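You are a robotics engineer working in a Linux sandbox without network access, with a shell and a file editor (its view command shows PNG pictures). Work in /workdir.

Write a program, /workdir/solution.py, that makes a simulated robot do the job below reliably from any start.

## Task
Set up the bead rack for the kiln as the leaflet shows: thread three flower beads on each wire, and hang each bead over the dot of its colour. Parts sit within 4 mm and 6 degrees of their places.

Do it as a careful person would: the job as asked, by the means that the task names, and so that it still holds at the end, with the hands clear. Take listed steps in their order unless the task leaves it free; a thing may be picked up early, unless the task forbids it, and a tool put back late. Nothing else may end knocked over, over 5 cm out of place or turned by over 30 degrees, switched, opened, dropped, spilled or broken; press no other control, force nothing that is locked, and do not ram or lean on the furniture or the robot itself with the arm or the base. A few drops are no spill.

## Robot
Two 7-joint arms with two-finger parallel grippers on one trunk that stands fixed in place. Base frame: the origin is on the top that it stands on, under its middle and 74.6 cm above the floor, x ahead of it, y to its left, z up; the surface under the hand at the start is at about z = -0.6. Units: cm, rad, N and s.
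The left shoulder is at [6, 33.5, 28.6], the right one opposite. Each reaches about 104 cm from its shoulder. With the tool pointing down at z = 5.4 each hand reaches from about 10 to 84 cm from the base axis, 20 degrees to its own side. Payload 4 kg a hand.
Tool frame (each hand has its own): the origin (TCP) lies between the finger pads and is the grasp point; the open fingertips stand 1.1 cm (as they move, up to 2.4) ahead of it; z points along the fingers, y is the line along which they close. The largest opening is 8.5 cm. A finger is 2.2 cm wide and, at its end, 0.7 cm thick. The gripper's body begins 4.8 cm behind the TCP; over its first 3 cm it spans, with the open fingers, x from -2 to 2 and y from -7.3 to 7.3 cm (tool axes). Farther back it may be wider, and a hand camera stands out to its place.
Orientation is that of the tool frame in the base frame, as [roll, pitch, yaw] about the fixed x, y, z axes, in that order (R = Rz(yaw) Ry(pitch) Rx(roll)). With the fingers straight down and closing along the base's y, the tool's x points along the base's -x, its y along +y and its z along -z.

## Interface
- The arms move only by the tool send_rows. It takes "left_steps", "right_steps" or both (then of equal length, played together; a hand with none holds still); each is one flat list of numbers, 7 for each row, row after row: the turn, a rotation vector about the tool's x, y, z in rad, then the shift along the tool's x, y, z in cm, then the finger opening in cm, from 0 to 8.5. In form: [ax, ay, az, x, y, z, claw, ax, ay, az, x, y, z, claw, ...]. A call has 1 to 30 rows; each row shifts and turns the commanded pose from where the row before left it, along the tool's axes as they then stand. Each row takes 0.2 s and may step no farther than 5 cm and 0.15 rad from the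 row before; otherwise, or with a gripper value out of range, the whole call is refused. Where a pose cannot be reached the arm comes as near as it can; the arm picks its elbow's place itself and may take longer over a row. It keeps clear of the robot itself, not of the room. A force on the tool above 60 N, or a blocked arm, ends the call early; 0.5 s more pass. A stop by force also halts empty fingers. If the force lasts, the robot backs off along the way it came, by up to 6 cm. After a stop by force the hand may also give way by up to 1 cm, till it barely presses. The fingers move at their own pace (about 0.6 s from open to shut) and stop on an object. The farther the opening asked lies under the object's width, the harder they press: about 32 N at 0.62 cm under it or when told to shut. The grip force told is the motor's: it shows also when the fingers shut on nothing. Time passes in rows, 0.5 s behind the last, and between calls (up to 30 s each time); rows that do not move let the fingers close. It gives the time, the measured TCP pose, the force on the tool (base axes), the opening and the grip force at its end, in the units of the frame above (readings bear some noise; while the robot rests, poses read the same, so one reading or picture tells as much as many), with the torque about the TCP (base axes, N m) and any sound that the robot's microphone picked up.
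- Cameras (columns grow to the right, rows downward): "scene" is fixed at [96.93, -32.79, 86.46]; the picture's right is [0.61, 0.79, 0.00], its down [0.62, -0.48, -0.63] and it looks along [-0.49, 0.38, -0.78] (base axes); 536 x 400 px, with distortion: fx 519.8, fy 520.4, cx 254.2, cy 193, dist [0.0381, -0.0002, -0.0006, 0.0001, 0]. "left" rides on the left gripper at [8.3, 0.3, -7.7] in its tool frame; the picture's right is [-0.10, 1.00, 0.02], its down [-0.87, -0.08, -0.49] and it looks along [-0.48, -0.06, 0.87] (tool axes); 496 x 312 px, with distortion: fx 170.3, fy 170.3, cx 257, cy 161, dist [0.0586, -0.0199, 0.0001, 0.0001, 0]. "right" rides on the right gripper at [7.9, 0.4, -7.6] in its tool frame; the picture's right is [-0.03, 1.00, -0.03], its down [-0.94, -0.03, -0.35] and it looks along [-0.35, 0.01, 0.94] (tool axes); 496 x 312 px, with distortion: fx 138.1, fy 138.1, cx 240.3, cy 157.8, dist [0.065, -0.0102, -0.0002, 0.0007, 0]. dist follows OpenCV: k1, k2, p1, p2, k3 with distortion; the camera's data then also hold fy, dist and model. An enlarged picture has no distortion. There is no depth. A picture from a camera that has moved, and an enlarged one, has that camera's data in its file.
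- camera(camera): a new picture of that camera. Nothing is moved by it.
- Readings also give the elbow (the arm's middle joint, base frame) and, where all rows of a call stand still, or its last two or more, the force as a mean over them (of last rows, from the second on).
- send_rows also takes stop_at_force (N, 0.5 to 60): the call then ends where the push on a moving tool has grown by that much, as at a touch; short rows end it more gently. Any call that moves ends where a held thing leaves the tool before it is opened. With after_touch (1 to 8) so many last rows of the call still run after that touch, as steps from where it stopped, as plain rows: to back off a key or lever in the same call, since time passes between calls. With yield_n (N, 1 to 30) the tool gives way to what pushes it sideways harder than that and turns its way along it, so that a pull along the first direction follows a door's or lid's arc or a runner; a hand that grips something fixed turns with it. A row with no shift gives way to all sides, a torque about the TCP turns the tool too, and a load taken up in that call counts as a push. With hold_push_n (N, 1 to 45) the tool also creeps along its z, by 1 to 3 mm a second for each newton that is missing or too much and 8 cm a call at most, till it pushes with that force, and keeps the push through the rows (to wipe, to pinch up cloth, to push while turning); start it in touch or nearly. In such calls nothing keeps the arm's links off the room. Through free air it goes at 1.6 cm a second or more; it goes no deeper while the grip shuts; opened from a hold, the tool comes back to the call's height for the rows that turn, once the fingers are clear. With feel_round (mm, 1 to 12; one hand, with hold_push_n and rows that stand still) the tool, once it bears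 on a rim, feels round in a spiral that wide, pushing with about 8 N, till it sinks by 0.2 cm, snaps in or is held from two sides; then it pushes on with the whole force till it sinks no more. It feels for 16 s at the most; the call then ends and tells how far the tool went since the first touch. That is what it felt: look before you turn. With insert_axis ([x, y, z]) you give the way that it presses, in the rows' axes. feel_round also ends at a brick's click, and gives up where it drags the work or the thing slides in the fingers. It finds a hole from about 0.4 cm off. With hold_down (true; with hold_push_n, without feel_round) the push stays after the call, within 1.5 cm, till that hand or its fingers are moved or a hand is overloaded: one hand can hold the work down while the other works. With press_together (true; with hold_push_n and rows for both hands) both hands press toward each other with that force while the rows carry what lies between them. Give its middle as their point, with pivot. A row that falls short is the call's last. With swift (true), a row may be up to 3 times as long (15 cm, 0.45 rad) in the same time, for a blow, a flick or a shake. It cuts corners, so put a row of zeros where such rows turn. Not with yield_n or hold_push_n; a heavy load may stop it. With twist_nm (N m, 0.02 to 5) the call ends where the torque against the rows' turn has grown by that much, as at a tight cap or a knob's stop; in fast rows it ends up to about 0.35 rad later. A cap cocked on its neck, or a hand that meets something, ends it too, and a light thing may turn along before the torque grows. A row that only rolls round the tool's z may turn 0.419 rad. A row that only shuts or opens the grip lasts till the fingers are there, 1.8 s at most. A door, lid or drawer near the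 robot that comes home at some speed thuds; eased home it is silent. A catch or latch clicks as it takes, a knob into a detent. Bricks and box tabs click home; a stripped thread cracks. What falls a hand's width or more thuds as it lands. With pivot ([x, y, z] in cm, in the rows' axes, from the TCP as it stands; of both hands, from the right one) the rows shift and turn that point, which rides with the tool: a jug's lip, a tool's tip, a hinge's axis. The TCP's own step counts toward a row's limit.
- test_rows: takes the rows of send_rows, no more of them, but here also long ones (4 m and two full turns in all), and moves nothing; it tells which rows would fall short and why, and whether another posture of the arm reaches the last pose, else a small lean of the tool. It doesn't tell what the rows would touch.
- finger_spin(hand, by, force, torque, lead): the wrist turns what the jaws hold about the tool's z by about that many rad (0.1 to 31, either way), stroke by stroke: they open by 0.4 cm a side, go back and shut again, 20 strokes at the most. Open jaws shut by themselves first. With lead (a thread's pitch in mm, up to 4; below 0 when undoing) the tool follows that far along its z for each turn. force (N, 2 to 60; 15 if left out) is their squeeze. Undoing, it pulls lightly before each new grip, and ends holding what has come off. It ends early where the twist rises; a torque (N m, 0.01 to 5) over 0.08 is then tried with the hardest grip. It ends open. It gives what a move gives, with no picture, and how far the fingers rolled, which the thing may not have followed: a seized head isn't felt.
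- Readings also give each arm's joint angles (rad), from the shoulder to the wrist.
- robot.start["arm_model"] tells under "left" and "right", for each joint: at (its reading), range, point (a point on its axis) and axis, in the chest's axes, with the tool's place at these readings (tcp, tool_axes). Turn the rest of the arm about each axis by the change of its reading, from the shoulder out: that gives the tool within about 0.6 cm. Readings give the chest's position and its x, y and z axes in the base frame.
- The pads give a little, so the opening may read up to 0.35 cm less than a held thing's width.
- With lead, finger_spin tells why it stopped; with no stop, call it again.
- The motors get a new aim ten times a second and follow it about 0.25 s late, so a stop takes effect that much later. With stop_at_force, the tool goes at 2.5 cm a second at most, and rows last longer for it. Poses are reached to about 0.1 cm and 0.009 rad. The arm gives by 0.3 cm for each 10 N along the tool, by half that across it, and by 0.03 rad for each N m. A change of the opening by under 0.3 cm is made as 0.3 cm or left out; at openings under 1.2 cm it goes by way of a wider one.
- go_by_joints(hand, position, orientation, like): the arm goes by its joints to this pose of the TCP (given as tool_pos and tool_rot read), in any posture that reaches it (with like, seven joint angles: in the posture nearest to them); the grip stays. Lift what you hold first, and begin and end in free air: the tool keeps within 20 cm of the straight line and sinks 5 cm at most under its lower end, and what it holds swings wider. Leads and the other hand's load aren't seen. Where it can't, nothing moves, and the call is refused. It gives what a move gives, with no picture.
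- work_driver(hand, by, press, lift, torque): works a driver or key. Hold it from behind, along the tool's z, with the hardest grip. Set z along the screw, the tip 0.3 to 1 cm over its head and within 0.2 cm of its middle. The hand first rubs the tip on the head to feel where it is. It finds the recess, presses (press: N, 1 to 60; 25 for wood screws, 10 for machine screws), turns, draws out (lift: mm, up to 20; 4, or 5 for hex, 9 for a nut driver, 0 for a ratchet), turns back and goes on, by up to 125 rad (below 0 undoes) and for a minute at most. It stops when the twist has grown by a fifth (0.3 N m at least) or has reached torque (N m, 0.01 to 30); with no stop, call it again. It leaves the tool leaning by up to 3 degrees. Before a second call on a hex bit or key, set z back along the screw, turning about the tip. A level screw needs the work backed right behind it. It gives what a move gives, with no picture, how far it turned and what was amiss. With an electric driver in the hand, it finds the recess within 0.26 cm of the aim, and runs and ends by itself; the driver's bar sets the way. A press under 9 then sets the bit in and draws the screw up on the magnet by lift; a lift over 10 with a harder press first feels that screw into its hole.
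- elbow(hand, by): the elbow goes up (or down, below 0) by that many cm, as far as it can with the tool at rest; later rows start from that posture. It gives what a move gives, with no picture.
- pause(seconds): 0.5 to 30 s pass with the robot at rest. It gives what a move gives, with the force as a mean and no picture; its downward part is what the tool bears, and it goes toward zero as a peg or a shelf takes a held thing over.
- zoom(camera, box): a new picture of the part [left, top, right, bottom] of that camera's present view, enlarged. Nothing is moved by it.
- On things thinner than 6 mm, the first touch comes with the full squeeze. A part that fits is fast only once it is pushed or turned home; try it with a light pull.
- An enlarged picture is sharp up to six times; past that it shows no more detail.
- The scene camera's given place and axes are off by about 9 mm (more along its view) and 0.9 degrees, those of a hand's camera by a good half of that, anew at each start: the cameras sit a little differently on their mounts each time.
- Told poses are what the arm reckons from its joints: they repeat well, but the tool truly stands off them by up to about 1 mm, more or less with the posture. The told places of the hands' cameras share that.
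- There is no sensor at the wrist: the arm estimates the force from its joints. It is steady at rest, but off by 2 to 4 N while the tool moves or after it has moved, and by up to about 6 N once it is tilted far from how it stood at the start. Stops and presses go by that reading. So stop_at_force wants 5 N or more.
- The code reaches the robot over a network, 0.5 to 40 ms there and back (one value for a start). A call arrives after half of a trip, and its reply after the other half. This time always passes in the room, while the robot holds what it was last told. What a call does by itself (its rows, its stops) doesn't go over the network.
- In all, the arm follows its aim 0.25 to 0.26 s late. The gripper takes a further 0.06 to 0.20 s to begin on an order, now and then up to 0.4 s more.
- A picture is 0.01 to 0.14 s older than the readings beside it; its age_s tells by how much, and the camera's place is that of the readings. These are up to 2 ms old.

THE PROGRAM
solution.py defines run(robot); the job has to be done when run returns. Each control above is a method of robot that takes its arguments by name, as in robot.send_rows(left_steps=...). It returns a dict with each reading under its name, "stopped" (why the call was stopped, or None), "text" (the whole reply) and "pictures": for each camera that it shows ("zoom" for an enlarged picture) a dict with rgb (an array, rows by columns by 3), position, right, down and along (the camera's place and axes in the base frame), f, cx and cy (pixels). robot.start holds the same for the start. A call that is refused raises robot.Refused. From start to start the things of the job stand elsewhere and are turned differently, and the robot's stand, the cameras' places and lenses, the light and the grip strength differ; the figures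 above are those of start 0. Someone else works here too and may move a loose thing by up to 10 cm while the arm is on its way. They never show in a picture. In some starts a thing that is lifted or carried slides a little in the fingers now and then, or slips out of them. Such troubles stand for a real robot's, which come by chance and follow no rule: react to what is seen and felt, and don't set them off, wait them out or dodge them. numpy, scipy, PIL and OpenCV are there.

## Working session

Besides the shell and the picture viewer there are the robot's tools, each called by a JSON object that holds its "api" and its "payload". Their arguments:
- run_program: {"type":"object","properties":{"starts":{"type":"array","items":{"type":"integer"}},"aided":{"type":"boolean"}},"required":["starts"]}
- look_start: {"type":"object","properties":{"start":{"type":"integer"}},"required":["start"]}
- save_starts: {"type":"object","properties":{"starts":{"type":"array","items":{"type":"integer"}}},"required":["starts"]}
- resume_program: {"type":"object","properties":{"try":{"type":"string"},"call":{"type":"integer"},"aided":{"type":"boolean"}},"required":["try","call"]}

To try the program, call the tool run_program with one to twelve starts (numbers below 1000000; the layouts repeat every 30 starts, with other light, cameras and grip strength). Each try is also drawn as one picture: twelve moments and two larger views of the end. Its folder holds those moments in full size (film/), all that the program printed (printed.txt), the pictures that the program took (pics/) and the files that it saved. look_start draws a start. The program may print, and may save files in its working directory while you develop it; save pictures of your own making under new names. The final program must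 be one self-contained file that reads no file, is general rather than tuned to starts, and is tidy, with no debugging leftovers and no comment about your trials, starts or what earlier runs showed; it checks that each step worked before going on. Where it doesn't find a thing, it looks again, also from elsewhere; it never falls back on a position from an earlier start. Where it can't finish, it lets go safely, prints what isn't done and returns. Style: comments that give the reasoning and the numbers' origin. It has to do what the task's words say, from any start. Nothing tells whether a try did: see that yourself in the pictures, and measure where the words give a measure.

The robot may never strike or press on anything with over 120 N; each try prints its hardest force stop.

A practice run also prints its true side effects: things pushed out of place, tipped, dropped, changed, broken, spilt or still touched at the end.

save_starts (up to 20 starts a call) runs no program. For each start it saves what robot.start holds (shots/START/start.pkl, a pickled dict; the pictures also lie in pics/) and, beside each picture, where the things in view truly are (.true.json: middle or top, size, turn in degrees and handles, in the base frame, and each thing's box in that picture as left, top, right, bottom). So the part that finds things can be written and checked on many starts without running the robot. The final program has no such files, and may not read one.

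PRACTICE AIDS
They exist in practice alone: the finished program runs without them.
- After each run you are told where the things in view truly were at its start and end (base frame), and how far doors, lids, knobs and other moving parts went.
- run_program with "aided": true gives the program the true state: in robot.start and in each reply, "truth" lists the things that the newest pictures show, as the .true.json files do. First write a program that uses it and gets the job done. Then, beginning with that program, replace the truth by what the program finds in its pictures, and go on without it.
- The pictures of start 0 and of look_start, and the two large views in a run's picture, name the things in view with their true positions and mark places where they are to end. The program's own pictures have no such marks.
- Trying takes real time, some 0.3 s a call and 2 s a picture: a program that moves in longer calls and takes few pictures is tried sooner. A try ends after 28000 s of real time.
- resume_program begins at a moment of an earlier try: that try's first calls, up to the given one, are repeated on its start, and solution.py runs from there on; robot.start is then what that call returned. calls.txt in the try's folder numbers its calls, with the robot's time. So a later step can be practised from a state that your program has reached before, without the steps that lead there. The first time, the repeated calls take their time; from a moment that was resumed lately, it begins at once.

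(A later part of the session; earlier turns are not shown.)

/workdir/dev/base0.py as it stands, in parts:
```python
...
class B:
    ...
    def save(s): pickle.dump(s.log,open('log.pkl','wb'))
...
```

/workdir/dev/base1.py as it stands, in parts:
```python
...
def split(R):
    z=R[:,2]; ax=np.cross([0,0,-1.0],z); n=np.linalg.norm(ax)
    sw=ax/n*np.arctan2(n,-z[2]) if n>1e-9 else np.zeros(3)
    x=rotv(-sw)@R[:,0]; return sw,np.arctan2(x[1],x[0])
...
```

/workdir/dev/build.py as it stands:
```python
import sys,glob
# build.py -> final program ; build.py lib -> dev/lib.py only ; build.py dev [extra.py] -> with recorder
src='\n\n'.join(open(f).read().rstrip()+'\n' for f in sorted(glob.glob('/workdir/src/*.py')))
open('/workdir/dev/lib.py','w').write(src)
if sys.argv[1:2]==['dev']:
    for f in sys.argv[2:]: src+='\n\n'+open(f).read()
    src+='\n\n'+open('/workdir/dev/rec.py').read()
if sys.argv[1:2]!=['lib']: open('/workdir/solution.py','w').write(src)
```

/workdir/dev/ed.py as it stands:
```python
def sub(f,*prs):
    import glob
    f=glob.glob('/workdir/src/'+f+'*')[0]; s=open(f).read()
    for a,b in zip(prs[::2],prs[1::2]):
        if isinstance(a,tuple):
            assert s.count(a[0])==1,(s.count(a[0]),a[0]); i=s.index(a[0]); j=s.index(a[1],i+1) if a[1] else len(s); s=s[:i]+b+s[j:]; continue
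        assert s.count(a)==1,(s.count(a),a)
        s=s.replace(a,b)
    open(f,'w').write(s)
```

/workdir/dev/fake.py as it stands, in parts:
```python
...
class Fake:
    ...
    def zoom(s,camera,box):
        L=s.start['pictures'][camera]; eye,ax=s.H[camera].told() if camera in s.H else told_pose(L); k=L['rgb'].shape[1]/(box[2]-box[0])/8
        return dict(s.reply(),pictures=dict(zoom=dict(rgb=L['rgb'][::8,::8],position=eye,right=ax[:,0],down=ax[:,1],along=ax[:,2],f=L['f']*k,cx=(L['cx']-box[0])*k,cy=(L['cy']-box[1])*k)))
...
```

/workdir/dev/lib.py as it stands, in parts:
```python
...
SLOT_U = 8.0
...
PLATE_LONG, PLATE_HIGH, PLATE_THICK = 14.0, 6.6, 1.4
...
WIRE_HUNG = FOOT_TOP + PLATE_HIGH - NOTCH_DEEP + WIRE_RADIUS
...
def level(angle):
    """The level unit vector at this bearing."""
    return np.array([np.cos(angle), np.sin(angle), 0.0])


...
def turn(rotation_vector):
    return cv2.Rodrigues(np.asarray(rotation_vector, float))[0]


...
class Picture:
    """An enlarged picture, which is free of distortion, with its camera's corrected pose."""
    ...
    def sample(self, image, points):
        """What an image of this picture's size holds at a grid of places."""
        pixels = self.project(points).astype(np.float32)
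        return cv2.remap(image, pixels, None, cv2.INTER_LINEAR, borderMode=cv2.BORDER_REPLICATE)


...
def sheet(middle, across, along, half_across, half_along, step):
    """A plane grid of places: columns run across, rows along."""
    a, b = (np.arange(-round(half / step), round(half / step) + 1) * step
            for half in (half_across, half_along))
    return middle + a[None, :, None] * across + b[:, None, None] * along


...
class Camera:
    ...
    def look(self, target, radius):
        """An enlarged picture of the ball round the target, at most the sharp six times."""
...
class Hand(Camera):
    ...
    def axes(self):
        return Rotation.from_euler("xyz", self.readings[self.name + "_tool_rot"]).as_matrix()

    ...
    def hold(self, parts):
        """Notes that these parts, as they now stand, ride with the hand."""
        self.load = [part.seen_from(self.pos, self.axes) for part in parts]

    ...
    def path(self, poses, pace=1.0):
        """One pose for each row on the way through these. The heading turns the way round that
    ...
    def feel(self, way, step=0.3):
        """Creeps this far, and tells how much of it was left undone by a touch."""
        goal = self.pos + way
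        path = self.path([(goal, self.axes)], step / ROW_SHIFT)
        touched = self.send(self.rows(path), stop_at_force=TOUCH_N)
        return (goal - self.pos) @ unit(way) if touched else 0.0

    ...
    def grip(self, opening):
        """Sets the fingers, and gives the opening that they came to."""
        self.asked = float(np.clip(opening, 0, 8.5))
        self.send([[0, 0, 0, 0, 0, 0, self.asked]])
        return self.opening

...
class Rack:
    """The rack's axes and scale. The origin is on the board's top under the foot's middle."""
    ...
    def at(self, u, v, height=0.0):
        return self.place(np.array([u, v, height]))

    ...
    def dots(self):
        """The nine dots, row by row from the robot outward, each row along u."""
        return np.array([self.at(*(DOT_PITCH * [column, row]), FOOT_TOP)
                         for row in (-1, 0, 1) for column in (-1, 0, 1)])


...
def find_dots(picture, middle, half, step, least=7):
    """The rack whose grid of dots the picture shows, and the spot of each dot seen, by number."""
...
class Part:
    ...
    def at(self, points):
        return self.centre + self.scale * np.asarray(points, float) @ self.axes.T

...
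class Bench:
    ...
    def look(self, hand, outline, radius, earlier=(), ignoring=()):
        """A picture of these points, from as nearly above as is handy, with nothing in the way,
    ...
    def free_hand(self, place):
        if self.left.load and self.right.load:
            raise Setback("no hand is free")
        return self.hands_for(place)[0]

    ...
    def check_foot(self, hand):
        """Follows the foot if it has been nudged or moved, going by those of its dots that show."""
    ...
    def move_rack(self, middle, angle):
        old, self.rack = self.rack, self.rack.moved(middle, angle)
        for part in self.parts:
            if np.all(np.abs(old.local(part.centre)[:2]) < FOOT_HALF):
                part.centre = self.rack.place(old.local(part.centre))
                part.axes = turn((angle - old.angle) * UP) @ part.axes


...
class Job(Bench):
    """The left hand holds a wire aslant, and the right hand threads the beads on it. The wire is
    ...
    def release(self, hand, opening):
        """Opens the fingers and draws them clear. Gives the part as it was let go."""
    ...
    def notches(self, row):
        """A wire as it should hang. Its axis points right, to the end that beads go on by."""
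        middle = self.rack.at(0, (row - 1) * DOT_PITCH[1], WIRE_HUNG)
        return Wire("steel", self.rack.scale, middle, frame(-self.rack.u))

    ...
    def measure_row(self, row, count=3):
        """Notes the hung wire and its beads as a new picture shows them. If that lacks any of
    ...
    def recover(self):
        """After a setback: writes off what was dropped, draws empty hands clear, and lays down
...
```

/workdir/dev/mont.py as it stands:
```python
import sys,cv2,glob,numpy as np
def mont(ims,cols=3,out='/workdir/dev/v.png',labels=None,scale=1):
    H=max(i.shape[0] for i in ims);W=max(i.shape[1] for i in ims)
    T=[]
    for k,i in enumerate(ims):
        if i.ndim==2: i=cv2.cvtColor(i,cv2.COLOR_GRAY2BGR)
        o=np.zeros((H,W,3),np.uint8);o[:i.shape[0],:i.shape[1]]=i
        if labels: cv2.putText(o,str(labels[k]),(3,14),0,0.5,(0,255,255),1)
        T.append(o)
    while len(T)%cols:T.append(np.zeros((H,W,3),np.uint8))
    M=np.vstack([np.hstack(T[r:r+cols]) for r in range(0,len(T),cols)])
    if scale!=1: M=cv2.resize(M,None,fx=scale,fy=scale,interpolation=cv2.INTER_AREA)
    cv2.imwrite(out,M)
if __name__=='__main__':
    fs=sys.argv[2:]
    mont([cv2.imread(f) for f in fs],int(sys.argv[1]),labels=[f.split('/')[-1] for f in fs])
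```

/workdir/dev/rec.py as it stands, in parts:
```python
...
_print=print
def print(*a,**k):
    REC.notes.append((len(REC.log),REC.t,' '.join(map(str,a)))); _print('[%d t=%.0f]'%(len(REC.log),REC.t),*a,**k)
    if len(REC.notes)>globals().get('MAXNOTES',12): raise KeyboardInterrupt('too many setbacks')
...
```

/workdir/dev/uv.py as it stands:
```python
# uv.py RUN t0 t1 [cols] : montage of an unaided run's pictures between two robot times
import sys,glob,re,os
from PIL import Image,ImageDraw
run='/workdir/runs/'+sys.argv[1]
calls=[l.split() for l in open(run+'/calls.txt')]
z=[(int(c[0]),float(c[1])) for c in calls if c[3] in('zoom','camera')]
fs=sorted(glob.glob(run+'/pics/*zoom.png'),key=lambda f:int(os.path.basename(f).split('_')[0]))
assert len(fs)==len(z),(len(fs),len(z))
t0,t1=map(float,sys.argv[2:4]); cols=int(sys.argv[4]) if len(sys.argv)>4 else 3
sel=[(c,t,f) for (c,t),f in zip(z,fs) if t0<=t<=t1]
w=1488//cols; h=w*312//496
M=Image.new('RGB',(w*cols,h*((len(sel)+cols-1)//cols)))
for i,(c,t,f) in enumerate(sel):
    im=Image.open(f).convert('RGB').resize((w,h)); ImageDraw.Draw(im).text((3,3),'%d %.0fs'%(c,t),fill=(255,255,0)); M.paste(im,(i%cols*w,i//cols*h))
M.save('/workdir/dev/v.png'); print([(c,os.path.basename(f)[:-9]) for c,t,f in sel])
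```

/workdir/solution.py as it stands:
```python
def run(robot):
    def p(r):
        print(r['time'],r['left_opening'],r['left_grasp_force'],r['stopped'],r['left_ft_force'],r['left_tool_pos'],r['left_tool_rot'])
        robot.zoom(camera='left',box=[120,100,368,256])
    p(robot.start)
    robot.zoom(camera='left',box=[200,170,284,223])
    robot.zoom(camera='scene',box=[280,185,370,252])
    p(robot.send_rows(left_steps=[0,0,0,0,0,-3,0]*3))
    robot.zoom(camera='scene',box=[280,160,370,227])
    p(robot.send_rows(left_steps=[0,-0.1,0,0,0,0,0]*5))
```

View /workdir/dev/v.png

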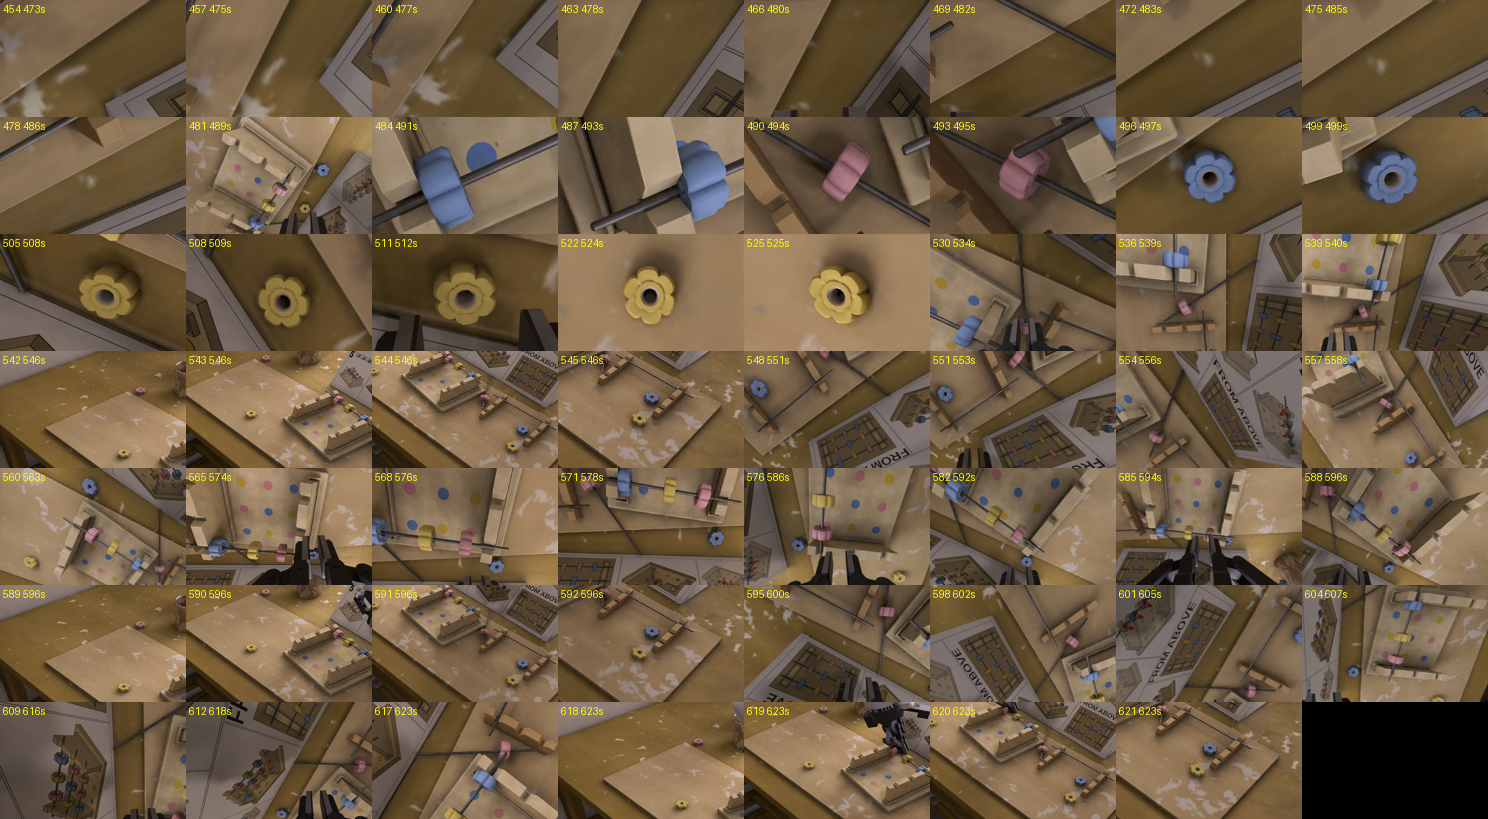

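```bash
cd /workdir/dev && cat > ufoot.py <<'E'
import sys,glob,os,json,cv2,numpy as np
from lib import *
np.set_printoptions(precision=2,suppress=True)
run='/workdir/runs/'+sys.argv[1]
calls=[l.split() for l in open(run+'/calls.txt')]
z=[(int(c[0]),float(c[1])) for c in calls if c[3]=='zoom']
fs=sorted(glob.glob(run+'/pics/*zoom.png'),key=lambda f:int(os.path.basename(f).split('_')[0]))
for (c,t),f in zip(z,fs):
    if int(sys.argv[2])<=c<=int(sys.argv[3]):
        d=json.load(open(f[:-3]+'json')); d['rgb']=cv2.imread(f)[:,:,::-1].copy()
        p=Picture(d,np.zeros(6),[0,0]); r,s=find_dots(p,np.array([49.6,.6,2.5]),14,0.08,7)
        if r or 505<=c<=530: print(c,t,p.eye,p.axes[:,2],r and (r.origin,round(np.degrees(r.angle),1),len(s)))
E
python3 ufoot.py 025_start208 405 590; sed -n 500,526p ../runs/025_start208/calls.txt | tr '\n' ';'; python3 mont.py 3 $(python3 uv.py 025_start208 456 546.5 8 | python3 -c "
import sys
print(' '.join('../runs/025_start208/pics/%s_zoom.png'%f for c,f in eval(sys.stdin.read()) if c in(437,481,505,511,530,544)))")
```

```text
408 433.4 [54.4   2.73 25.07] [ 0.04 -0.02 -1.  ] (array([47.84,  2.2 ,  0.97]), np.float64(77.5), 8)
505 507.5 [50.41  0.35 22.15] [-0.39 -0.22 -0.9 ] None
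508 509.2 [40.24  6.36 22.25] [-0.22 -0.39 -0.9 ] None
511 512.1 [42.2   8.1  13.61] [-0.43 -0.11 -0.9 ] None
522 524.0 [ 60.73 -15.26  22.26] [-0.38 -0.22 -0.9 ] None
525 525.4 [ 64.49 -22.35  22.16] [-0.39 -0.22 -0.9 ] None
530 533.8 [36.32 12.17 16.12] [ 0.38  0.13 -0.92] None
560 563.1 [35.08  8.88 28.63] [ 0.39  0.16 -0.91] (array([47.67,  2.17,  0.99]), np.float64(77.6), 7)
565 574.2 [54.95 -4.75 22.33] [-0.44  0.   -0.9 ] (array([48.44,  2.93,  0.94]), np.float64(77.1), 9)
585 594.1 [52.74  0.86 22.57] [-0.41  0.06 -0.91] (array([48.9 ,  3.28,  0.99]), np.float64(77.5), 9)
500 498.9 s test_rows;501 501.8 s send_rows;502 504.4 s go_by_joints;503 504.4 s test_rows;504 507.4 s send_rows;505 507.5 s zoom;506 507.5 s test_rows;507 509.2 s send_rows;508 509.2 s zoom;509 509.7 s test_rows;510 512.1 s send_rows;511 512.1 s zoom;512 512.9 s send_rows;513 514.8 s send_rows;514 515.9 s send_rows;515 516.0 s test_rows;516 519.4 s send_rows;517 520.9 s send_rows;518 521.8 s send_rows;519 522.5 s send_rows;520 522.5 s test_rows;521 524.0 s send_rows;522 524.0 s zoom;523 524.1 s test_rows;524 525.4 s send_rows;525 525.4 s zoom;526 525.8 s test_rows;
```

View /workdir/dev/v.png

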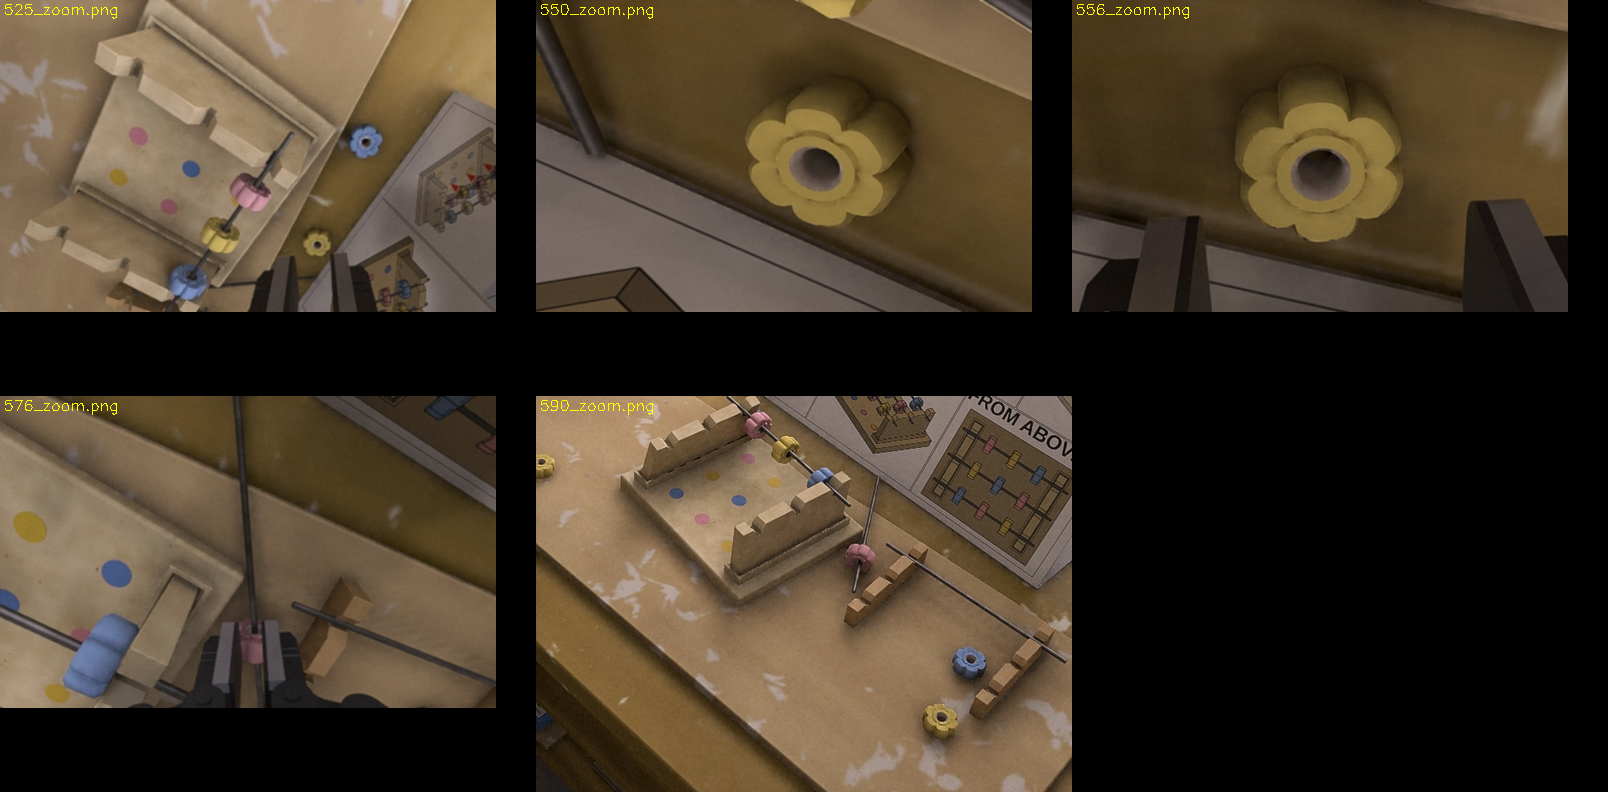

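```bash
cd /workdir/dev && cat > /tmp/e3.py <<'E'
import sys; sys.path.insert(0,'/workdir/dev')
from ed import sub
sub('50', '''        left.feel(pos - left.pos)
        self.release(left, 1.4)
        self.measure_row(row, count)
''','''        left.feel(pos - left.pos)
        # The first bead can catch on the fingertips, and would then lift the wire out again. The
        # sign is an opening that has grown by more than its noise, or does not come as asked.
        for slope in (0.5, 0.7):
            if left.opening < left.load_width + 0.05 and left.grip(1.4) > 1.3:
                break
            self.tilt_wire(row, slope)
        self.release(left, 1.4)
        self.measure_row(row, count)

    def tilt_wire(self, row, slope):
        """Tilts the held wire about the right plate's notch and back, so that its beads slide
        away from the fingers until that plate stops them."""
        left, goal = self.left, self.notches(row)
        left.grip(0)
        edge = goal.at([SLOT_U + PLATE_THICK / 2, 0, 0])
        tilts = [turn(angle * goal.axes[:, 1]) for angle in np.linspace(0, slope, 11)]
        poses = [(edge + tilt @ (left.pos - edge), tilt @ left.axes) for tilt in tilts]
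        left.follow(poses + 5 * poses[-1:] + poses[::-1])       # five rows give them a second
''',
'''        if lost and isinstance(lost[0], Wire):      # it may have dropped into the notches
''','''        if self.palette and not self.left.load and not self.right.load:
            self.confirm_foot()     # with a load, that is done as it is brought to the rack
        if lost and isinstance(lost[0], Wire):      # it may have dropped into the notches
''')
sub('40','''        """Follows the foot if it has been nudged or moved, going by those of its dots that show."""
''','''        """Tells whether the dots that show are where they were. If not, follows the foot."""
''',
'''            return      # as near as the dots are measured
''','''            return True     # as near as the dots are measured
''',
'''            self.move_rack([middle.real, middle.imag], self.rack.angle + angle)
''','''            self.move_rack([middle.real, middle.imag], self.rack.angle + angle)
        return False

    def confirm_foot(self):
        """Checks the foot from one side after another, as hung beads can hide its dots."""
        hand, pictures = self.free_hand(self.rack.origin), []
        for _ in range(4):
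            with suppress(Setback):
                pictures.append(self.look(hand, self.rack.dots(), 8.5, pictures))
                if self.check_foot(hand):
                    return
''')
E
python3 /tmp/e3.py; cd ..; python3 dev/build.py; cat >> solution.py <<'E'

def run(robot):
    for c in ('left','right','scene'):
        robot.start['pictures'].update(robot.camera(camera=c)['pictures'])
    job=Job(robot); left=job.left
    job.rack=job.board=Rack([49.65,0.6,7.8-WIRE_HUNG*.952],np.radians(87.3),.952)
    left.asked=0; left.load_width=.35; left.hold([job.notches(1)])
    def p():
        print(left.readings['time'],left.opening,left.readings['left_ft_force'],left.pos); robot.zoom(camera='left',box=[120,40,430,235])
    f=left.follow
    def follow(poses,pace=1):
        if len(poses)>20:
            f(poses[:14]); p(); robot.zoom(camera='scene',box=[260,165,380,255]); f(poses[14:22]); p(); f(poses[22:])
        else: f(poses,pace)
    left.follow=follow
    for slope in (0.5, 0.7):
        p()
        if left.opening < left.load_width + 0.05 and left.grip(1.4) > 1.3:
            break
        job.tilt_wire(1, slope)
    job.release(left,1.4); p()
E
```

```text
(no output)
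```

{"api": "resume_program", "payload": {"try": "025_start208", "call": 400}}

```text
start 208: the program ran to its end; ended at 432 s after 16 calls; force stops 0; side effects: none; picture: runs/031_start208/film.png
truly, at the start (base frame, cm): notched end plate middle [43.4, -15.6, 4.1], turned 72.0 degrees; notched end plate middle [45.0, -25.0, 4.1], turned -108.0 degrees; bead wire middle [43.2, 26.7, 2.6], turned -93.0 degrees; flower bead middle [32.9, -36.7, 0.4], turned 79.0 degrees; flower bead middle [55.9, 31.2, 1.6], turned -116.0 degrees; flower bead middle [65.6, 0.1, 1.6], turned -172.0 degrees; bead wire middle [47.0, 26.5, 2.6], turned -93.0 degrees; flower bead middle [65.6, 23.4, 1.6], turned -32.0 degrees; flower bead middle [48.0, -30.4, 1.6], turned 2.0 degrees; flower bead middle [63.7, -29.5, 1.6], turned 114.0 degrees; bead wire middle [50.8, 26.3, 2.6], turned -93.0 degrees; flower bead middle [48.9, 29.9, 1.6], turned 64.0 degrees; flower bead middle [34.5, -31.7, 0.4], turned 88.0 degrees; flower bead middle [46.6, 15.7, 1.6], turned -42.0 degrees; bead rack foot middle [49.6, 0.6, 2.2], turned 87.0 degrees; bead rack board middle [52.0, 0.5, 1.6], turned 87.0 degrees
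truly, at the end (base frame, cm): notched end plate middle [50.0, 8.2, 5.6], turned 88.0 degrees; notched end plate middle [49.3, -7.0, 5.6], turned -93.0 degrees; bead wire middle [43.2, 26.7, 2.6], turned -93.0 degrees; flower bead middle [32.9, -36.7, 0.4], turned 79.0 degrees; flower bead middle [55.9, 31.1, 1.6], turned -116.0 degrees; flower bead middle [45.1, 5.2, 7.6], turned 176.0 degrees; bead wire middle [44.9, 0.8, 7.8], turned 87.0 degrees; flower bead middle [44.9, 0.9, 7.6], turned 177.0 degrees; flower bead middle [49.5, -3.9, 7.6], turned -3.0 degrees; flower bead middle [44.7, -3.7, 7.6], turned -3.0 degrees; bead wire middle [49.7, 0.2, 7.8], turned 87.0 degrees; flower bead middle [48.9, 29.9, 1.6], turned 64.0 degrees; flower bead middle [49.6, -2.6, 7.6], turned -3.0 degrees; flower bead middle [49.4, -5.3, 7.6], turned 177.0 degrees; bead rack foot middle [49.7, 0.6, 2.2], turned 87.0 degrees; bead rack board middle [52.1, 0.5, 1.6], turned 87.0 degrees
422.3 0.49 [2.9, 1.7, 0.4] [49.79  3.33  9.82]
426.4 0.35 [1.7, 0.0, -1.8] [49.67  0.98 14.78]
428.5 0.35 [2.7, 1.0, 0.3] [49.81  2.46 12.43]
430.1 0.35 [4.1, 2.0, -0.9] [49.83  3.39  9.74]
432.4 1.39 [3.0, -0.4, -1.1] [49.81  3.35 13.22]
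```

```bash
cd /workdir && python3 dev/mont.py 3 $(ls runs/031_start208/pics/*zoom.png | sort -V | tail -6)
```

```text
(no output)
```

View /workdir/dev/v.png

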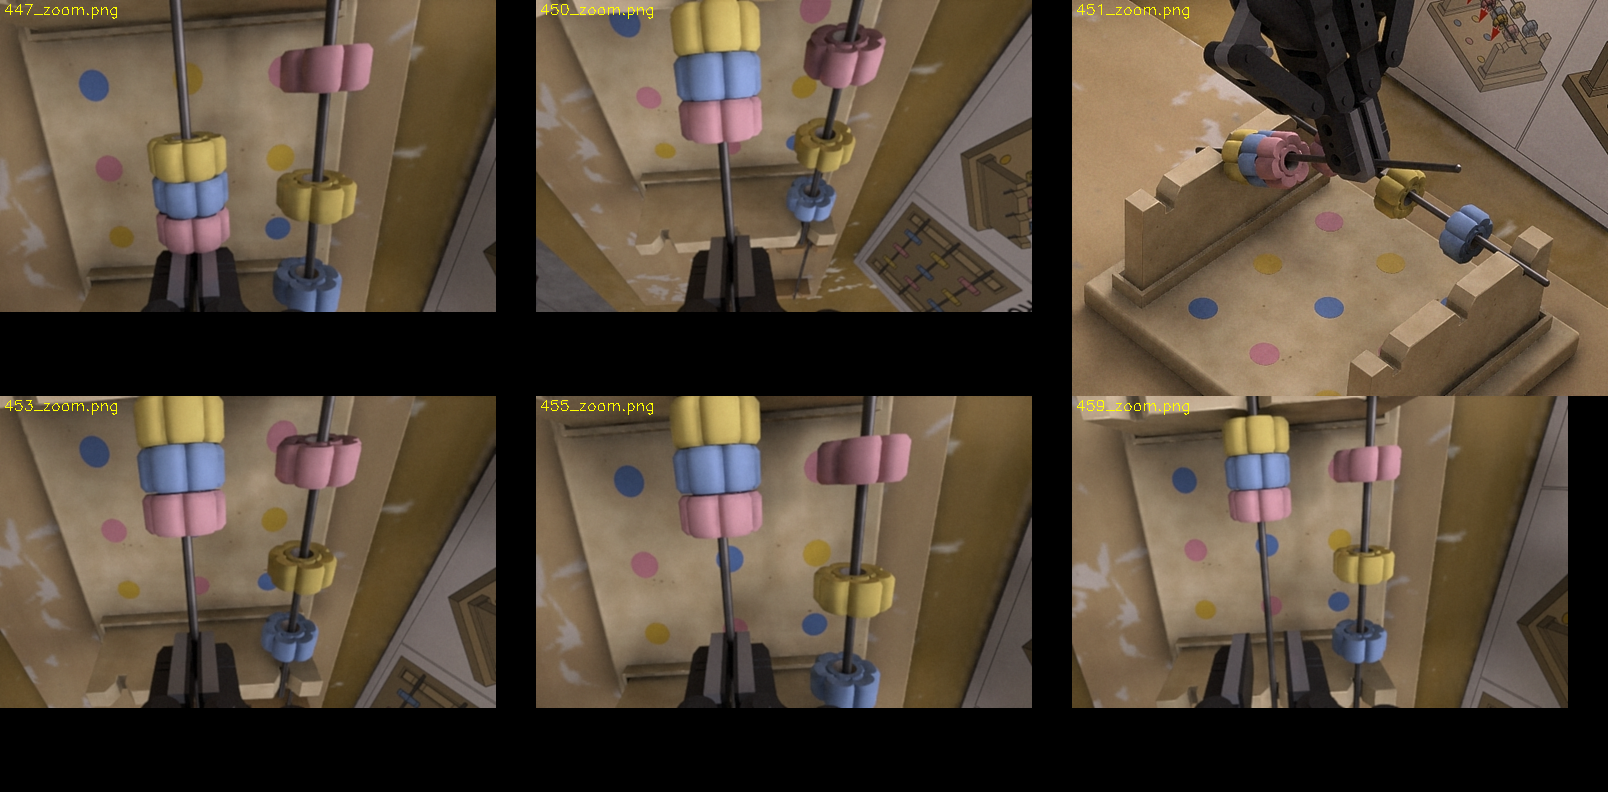

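```bash
cd /workdir; cat > dev/ends.py <<'E'
# ends.py PREFIX : last picture of each run -> dev/v.png
import sys,glob,os
from PIL import Image,ImageDraw
ds=sorted(glob.glob('/workdir/runs/%s_*'%sys.argv[1]))
M=Image.new('RGB',(496*3,312*((len(ds)+2)//3)))
for i,d in enumerate(ds):
    f=max(glob.glob(d+'/pics/*zoom.png'),key=lambda f:int(os.path.basename(f).split('_')[0]))
    im=Image.open(f).convert('RGB').resize((496,312)); ImageDraw.Draw(im).text((3,3),d.split('/')[-1],fill=(255,255,0)); M.paste(im,(i%3*496,i//3*312))
M.save('/workdir/dev/v.png')
E
python3 dev/ends.py 025
```

```text
(no output)
```

View /workdir/dev/v.png

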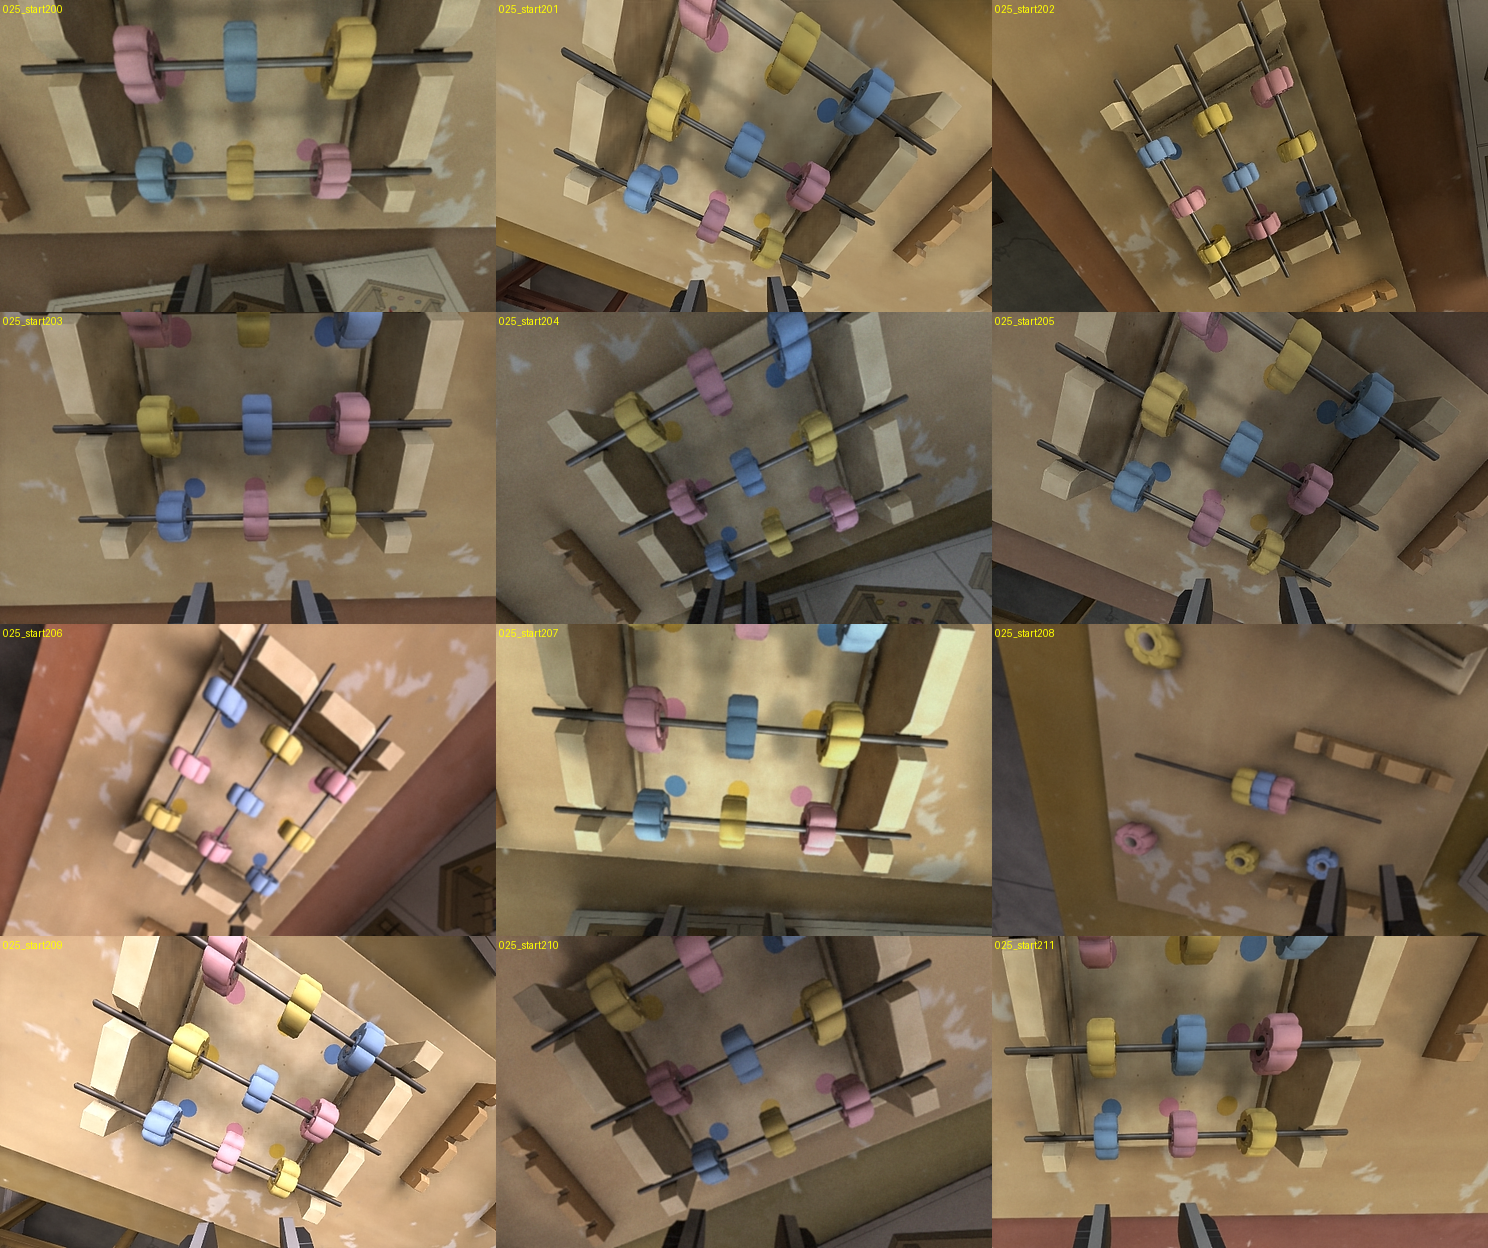

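```bash
cd /workdir/dev && python3 - <<'E'
import glob,os,json,cv2,numpy as np
from lib import *
fs=sorted(glob.glob('/workdir/runs/025_start206/pics/*zoom.png'),key=lambda f:int(os.path.basename(f).split('_')[0]))[-3:]
ims=[]
for f in fs:
    d=json.load(open(f[:-3]+'json')); d['rgb']=cv2.imread(f)[:,:,::-1].copy()
    p=Picture(d,np.zeros(6),[0,0]); a=np.radians(87)
    g=sheet(np.array([49.6,2.6,8.2]),level(a),level(a-np.pi/2),9,2.2,0.014)
    ims.append(p.sample(d['rgb'],g)[:,:,::-1]); print(p.eye)
cv2.imwrite('v.png',np.vstack(ims))
E
cat > inj2.py <<'E'
MAXNOTES=14
_hw=Job.hang_wire; _n=[0]
def _hang(s,row):
    _n[0]+=1
    if _n[0] in(2,3):
        s.left.load_width-=0.07; _t=s.tilt_wire
        def t(r,sl):
            _t(r,sl); _print('tilted',sl)
            if _n[0]==2 or sl>.6: s.left.load_width+=0.07; del s.tilt_wire
        s.tilt_wire=t
    _hw(s,row)
Job.hang_wire=_hang
_sr=Job.space_row; _done=set()
def _space(s,row):
    _sr(s,row)
    if row not in _done:
        _done.add(row); r=np.random.default_rng(); o=s.rack
        s.move_rack(o.origin+r.uniform(0.6,4)*level(r.uniform(0,7)),o.angle+r.uniform(-.2,.2))
        _print('off',(s.rack.origin-o.origin).round(2),round(s.rack.angle-o.angle,3),end=' ')
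        t=REC.t; s.recover()
        _print('->',(s.rack.origin-o.origin).round(2),round(s.rack.angle-o.angle,3),'%.0fs'%(REC.t-t))
        s.move_rack(o.origin,o.angle)
Job.space_row=_space
E
cd ..; python3 dev/build.py dev dev/inj2.py
```

```text
[51.05  0.61 27.85]
[50.93  0.51 27.76]
[51.01  0.53 27.83]
```

View /workdir/dev/v.png

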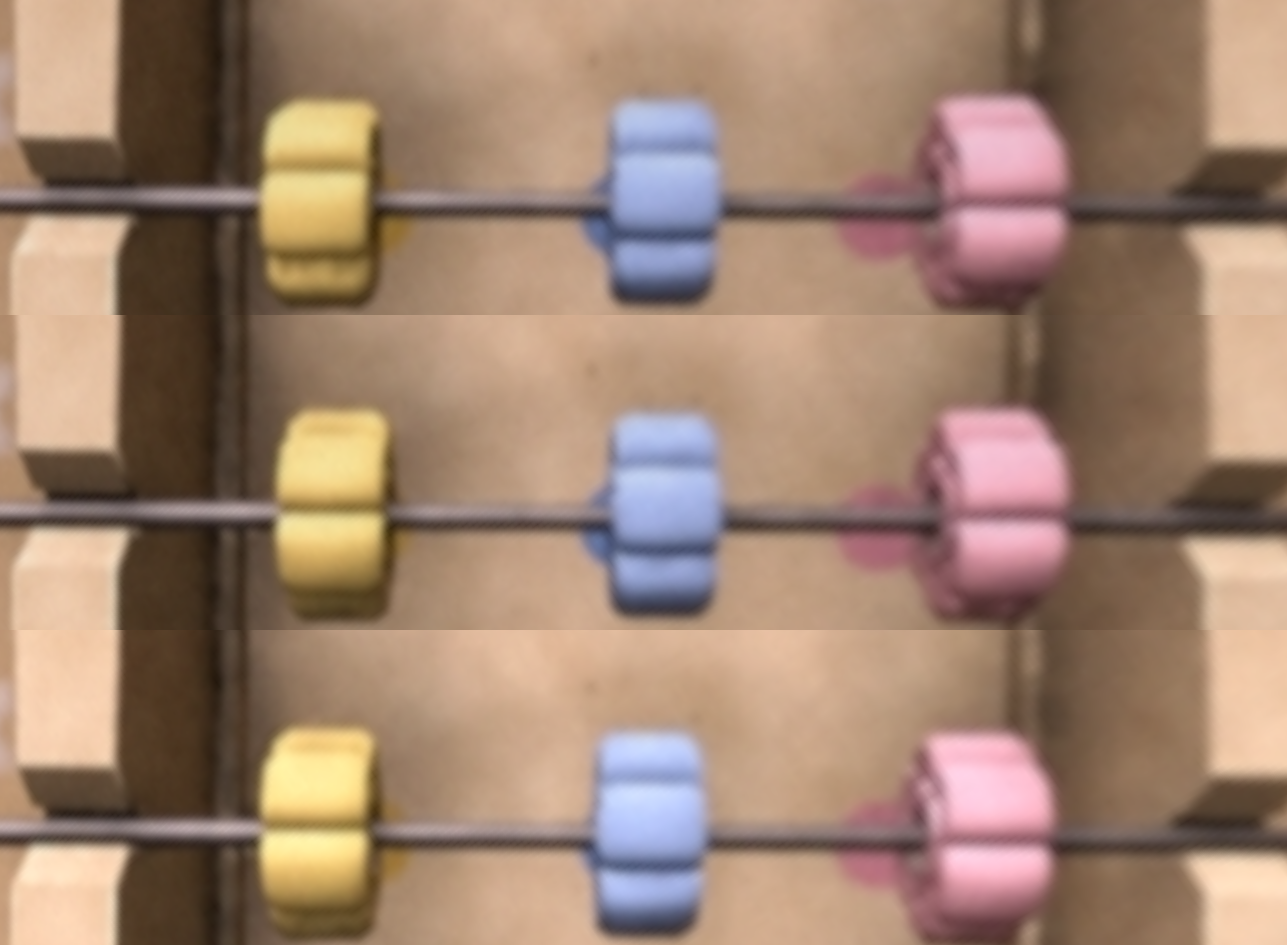

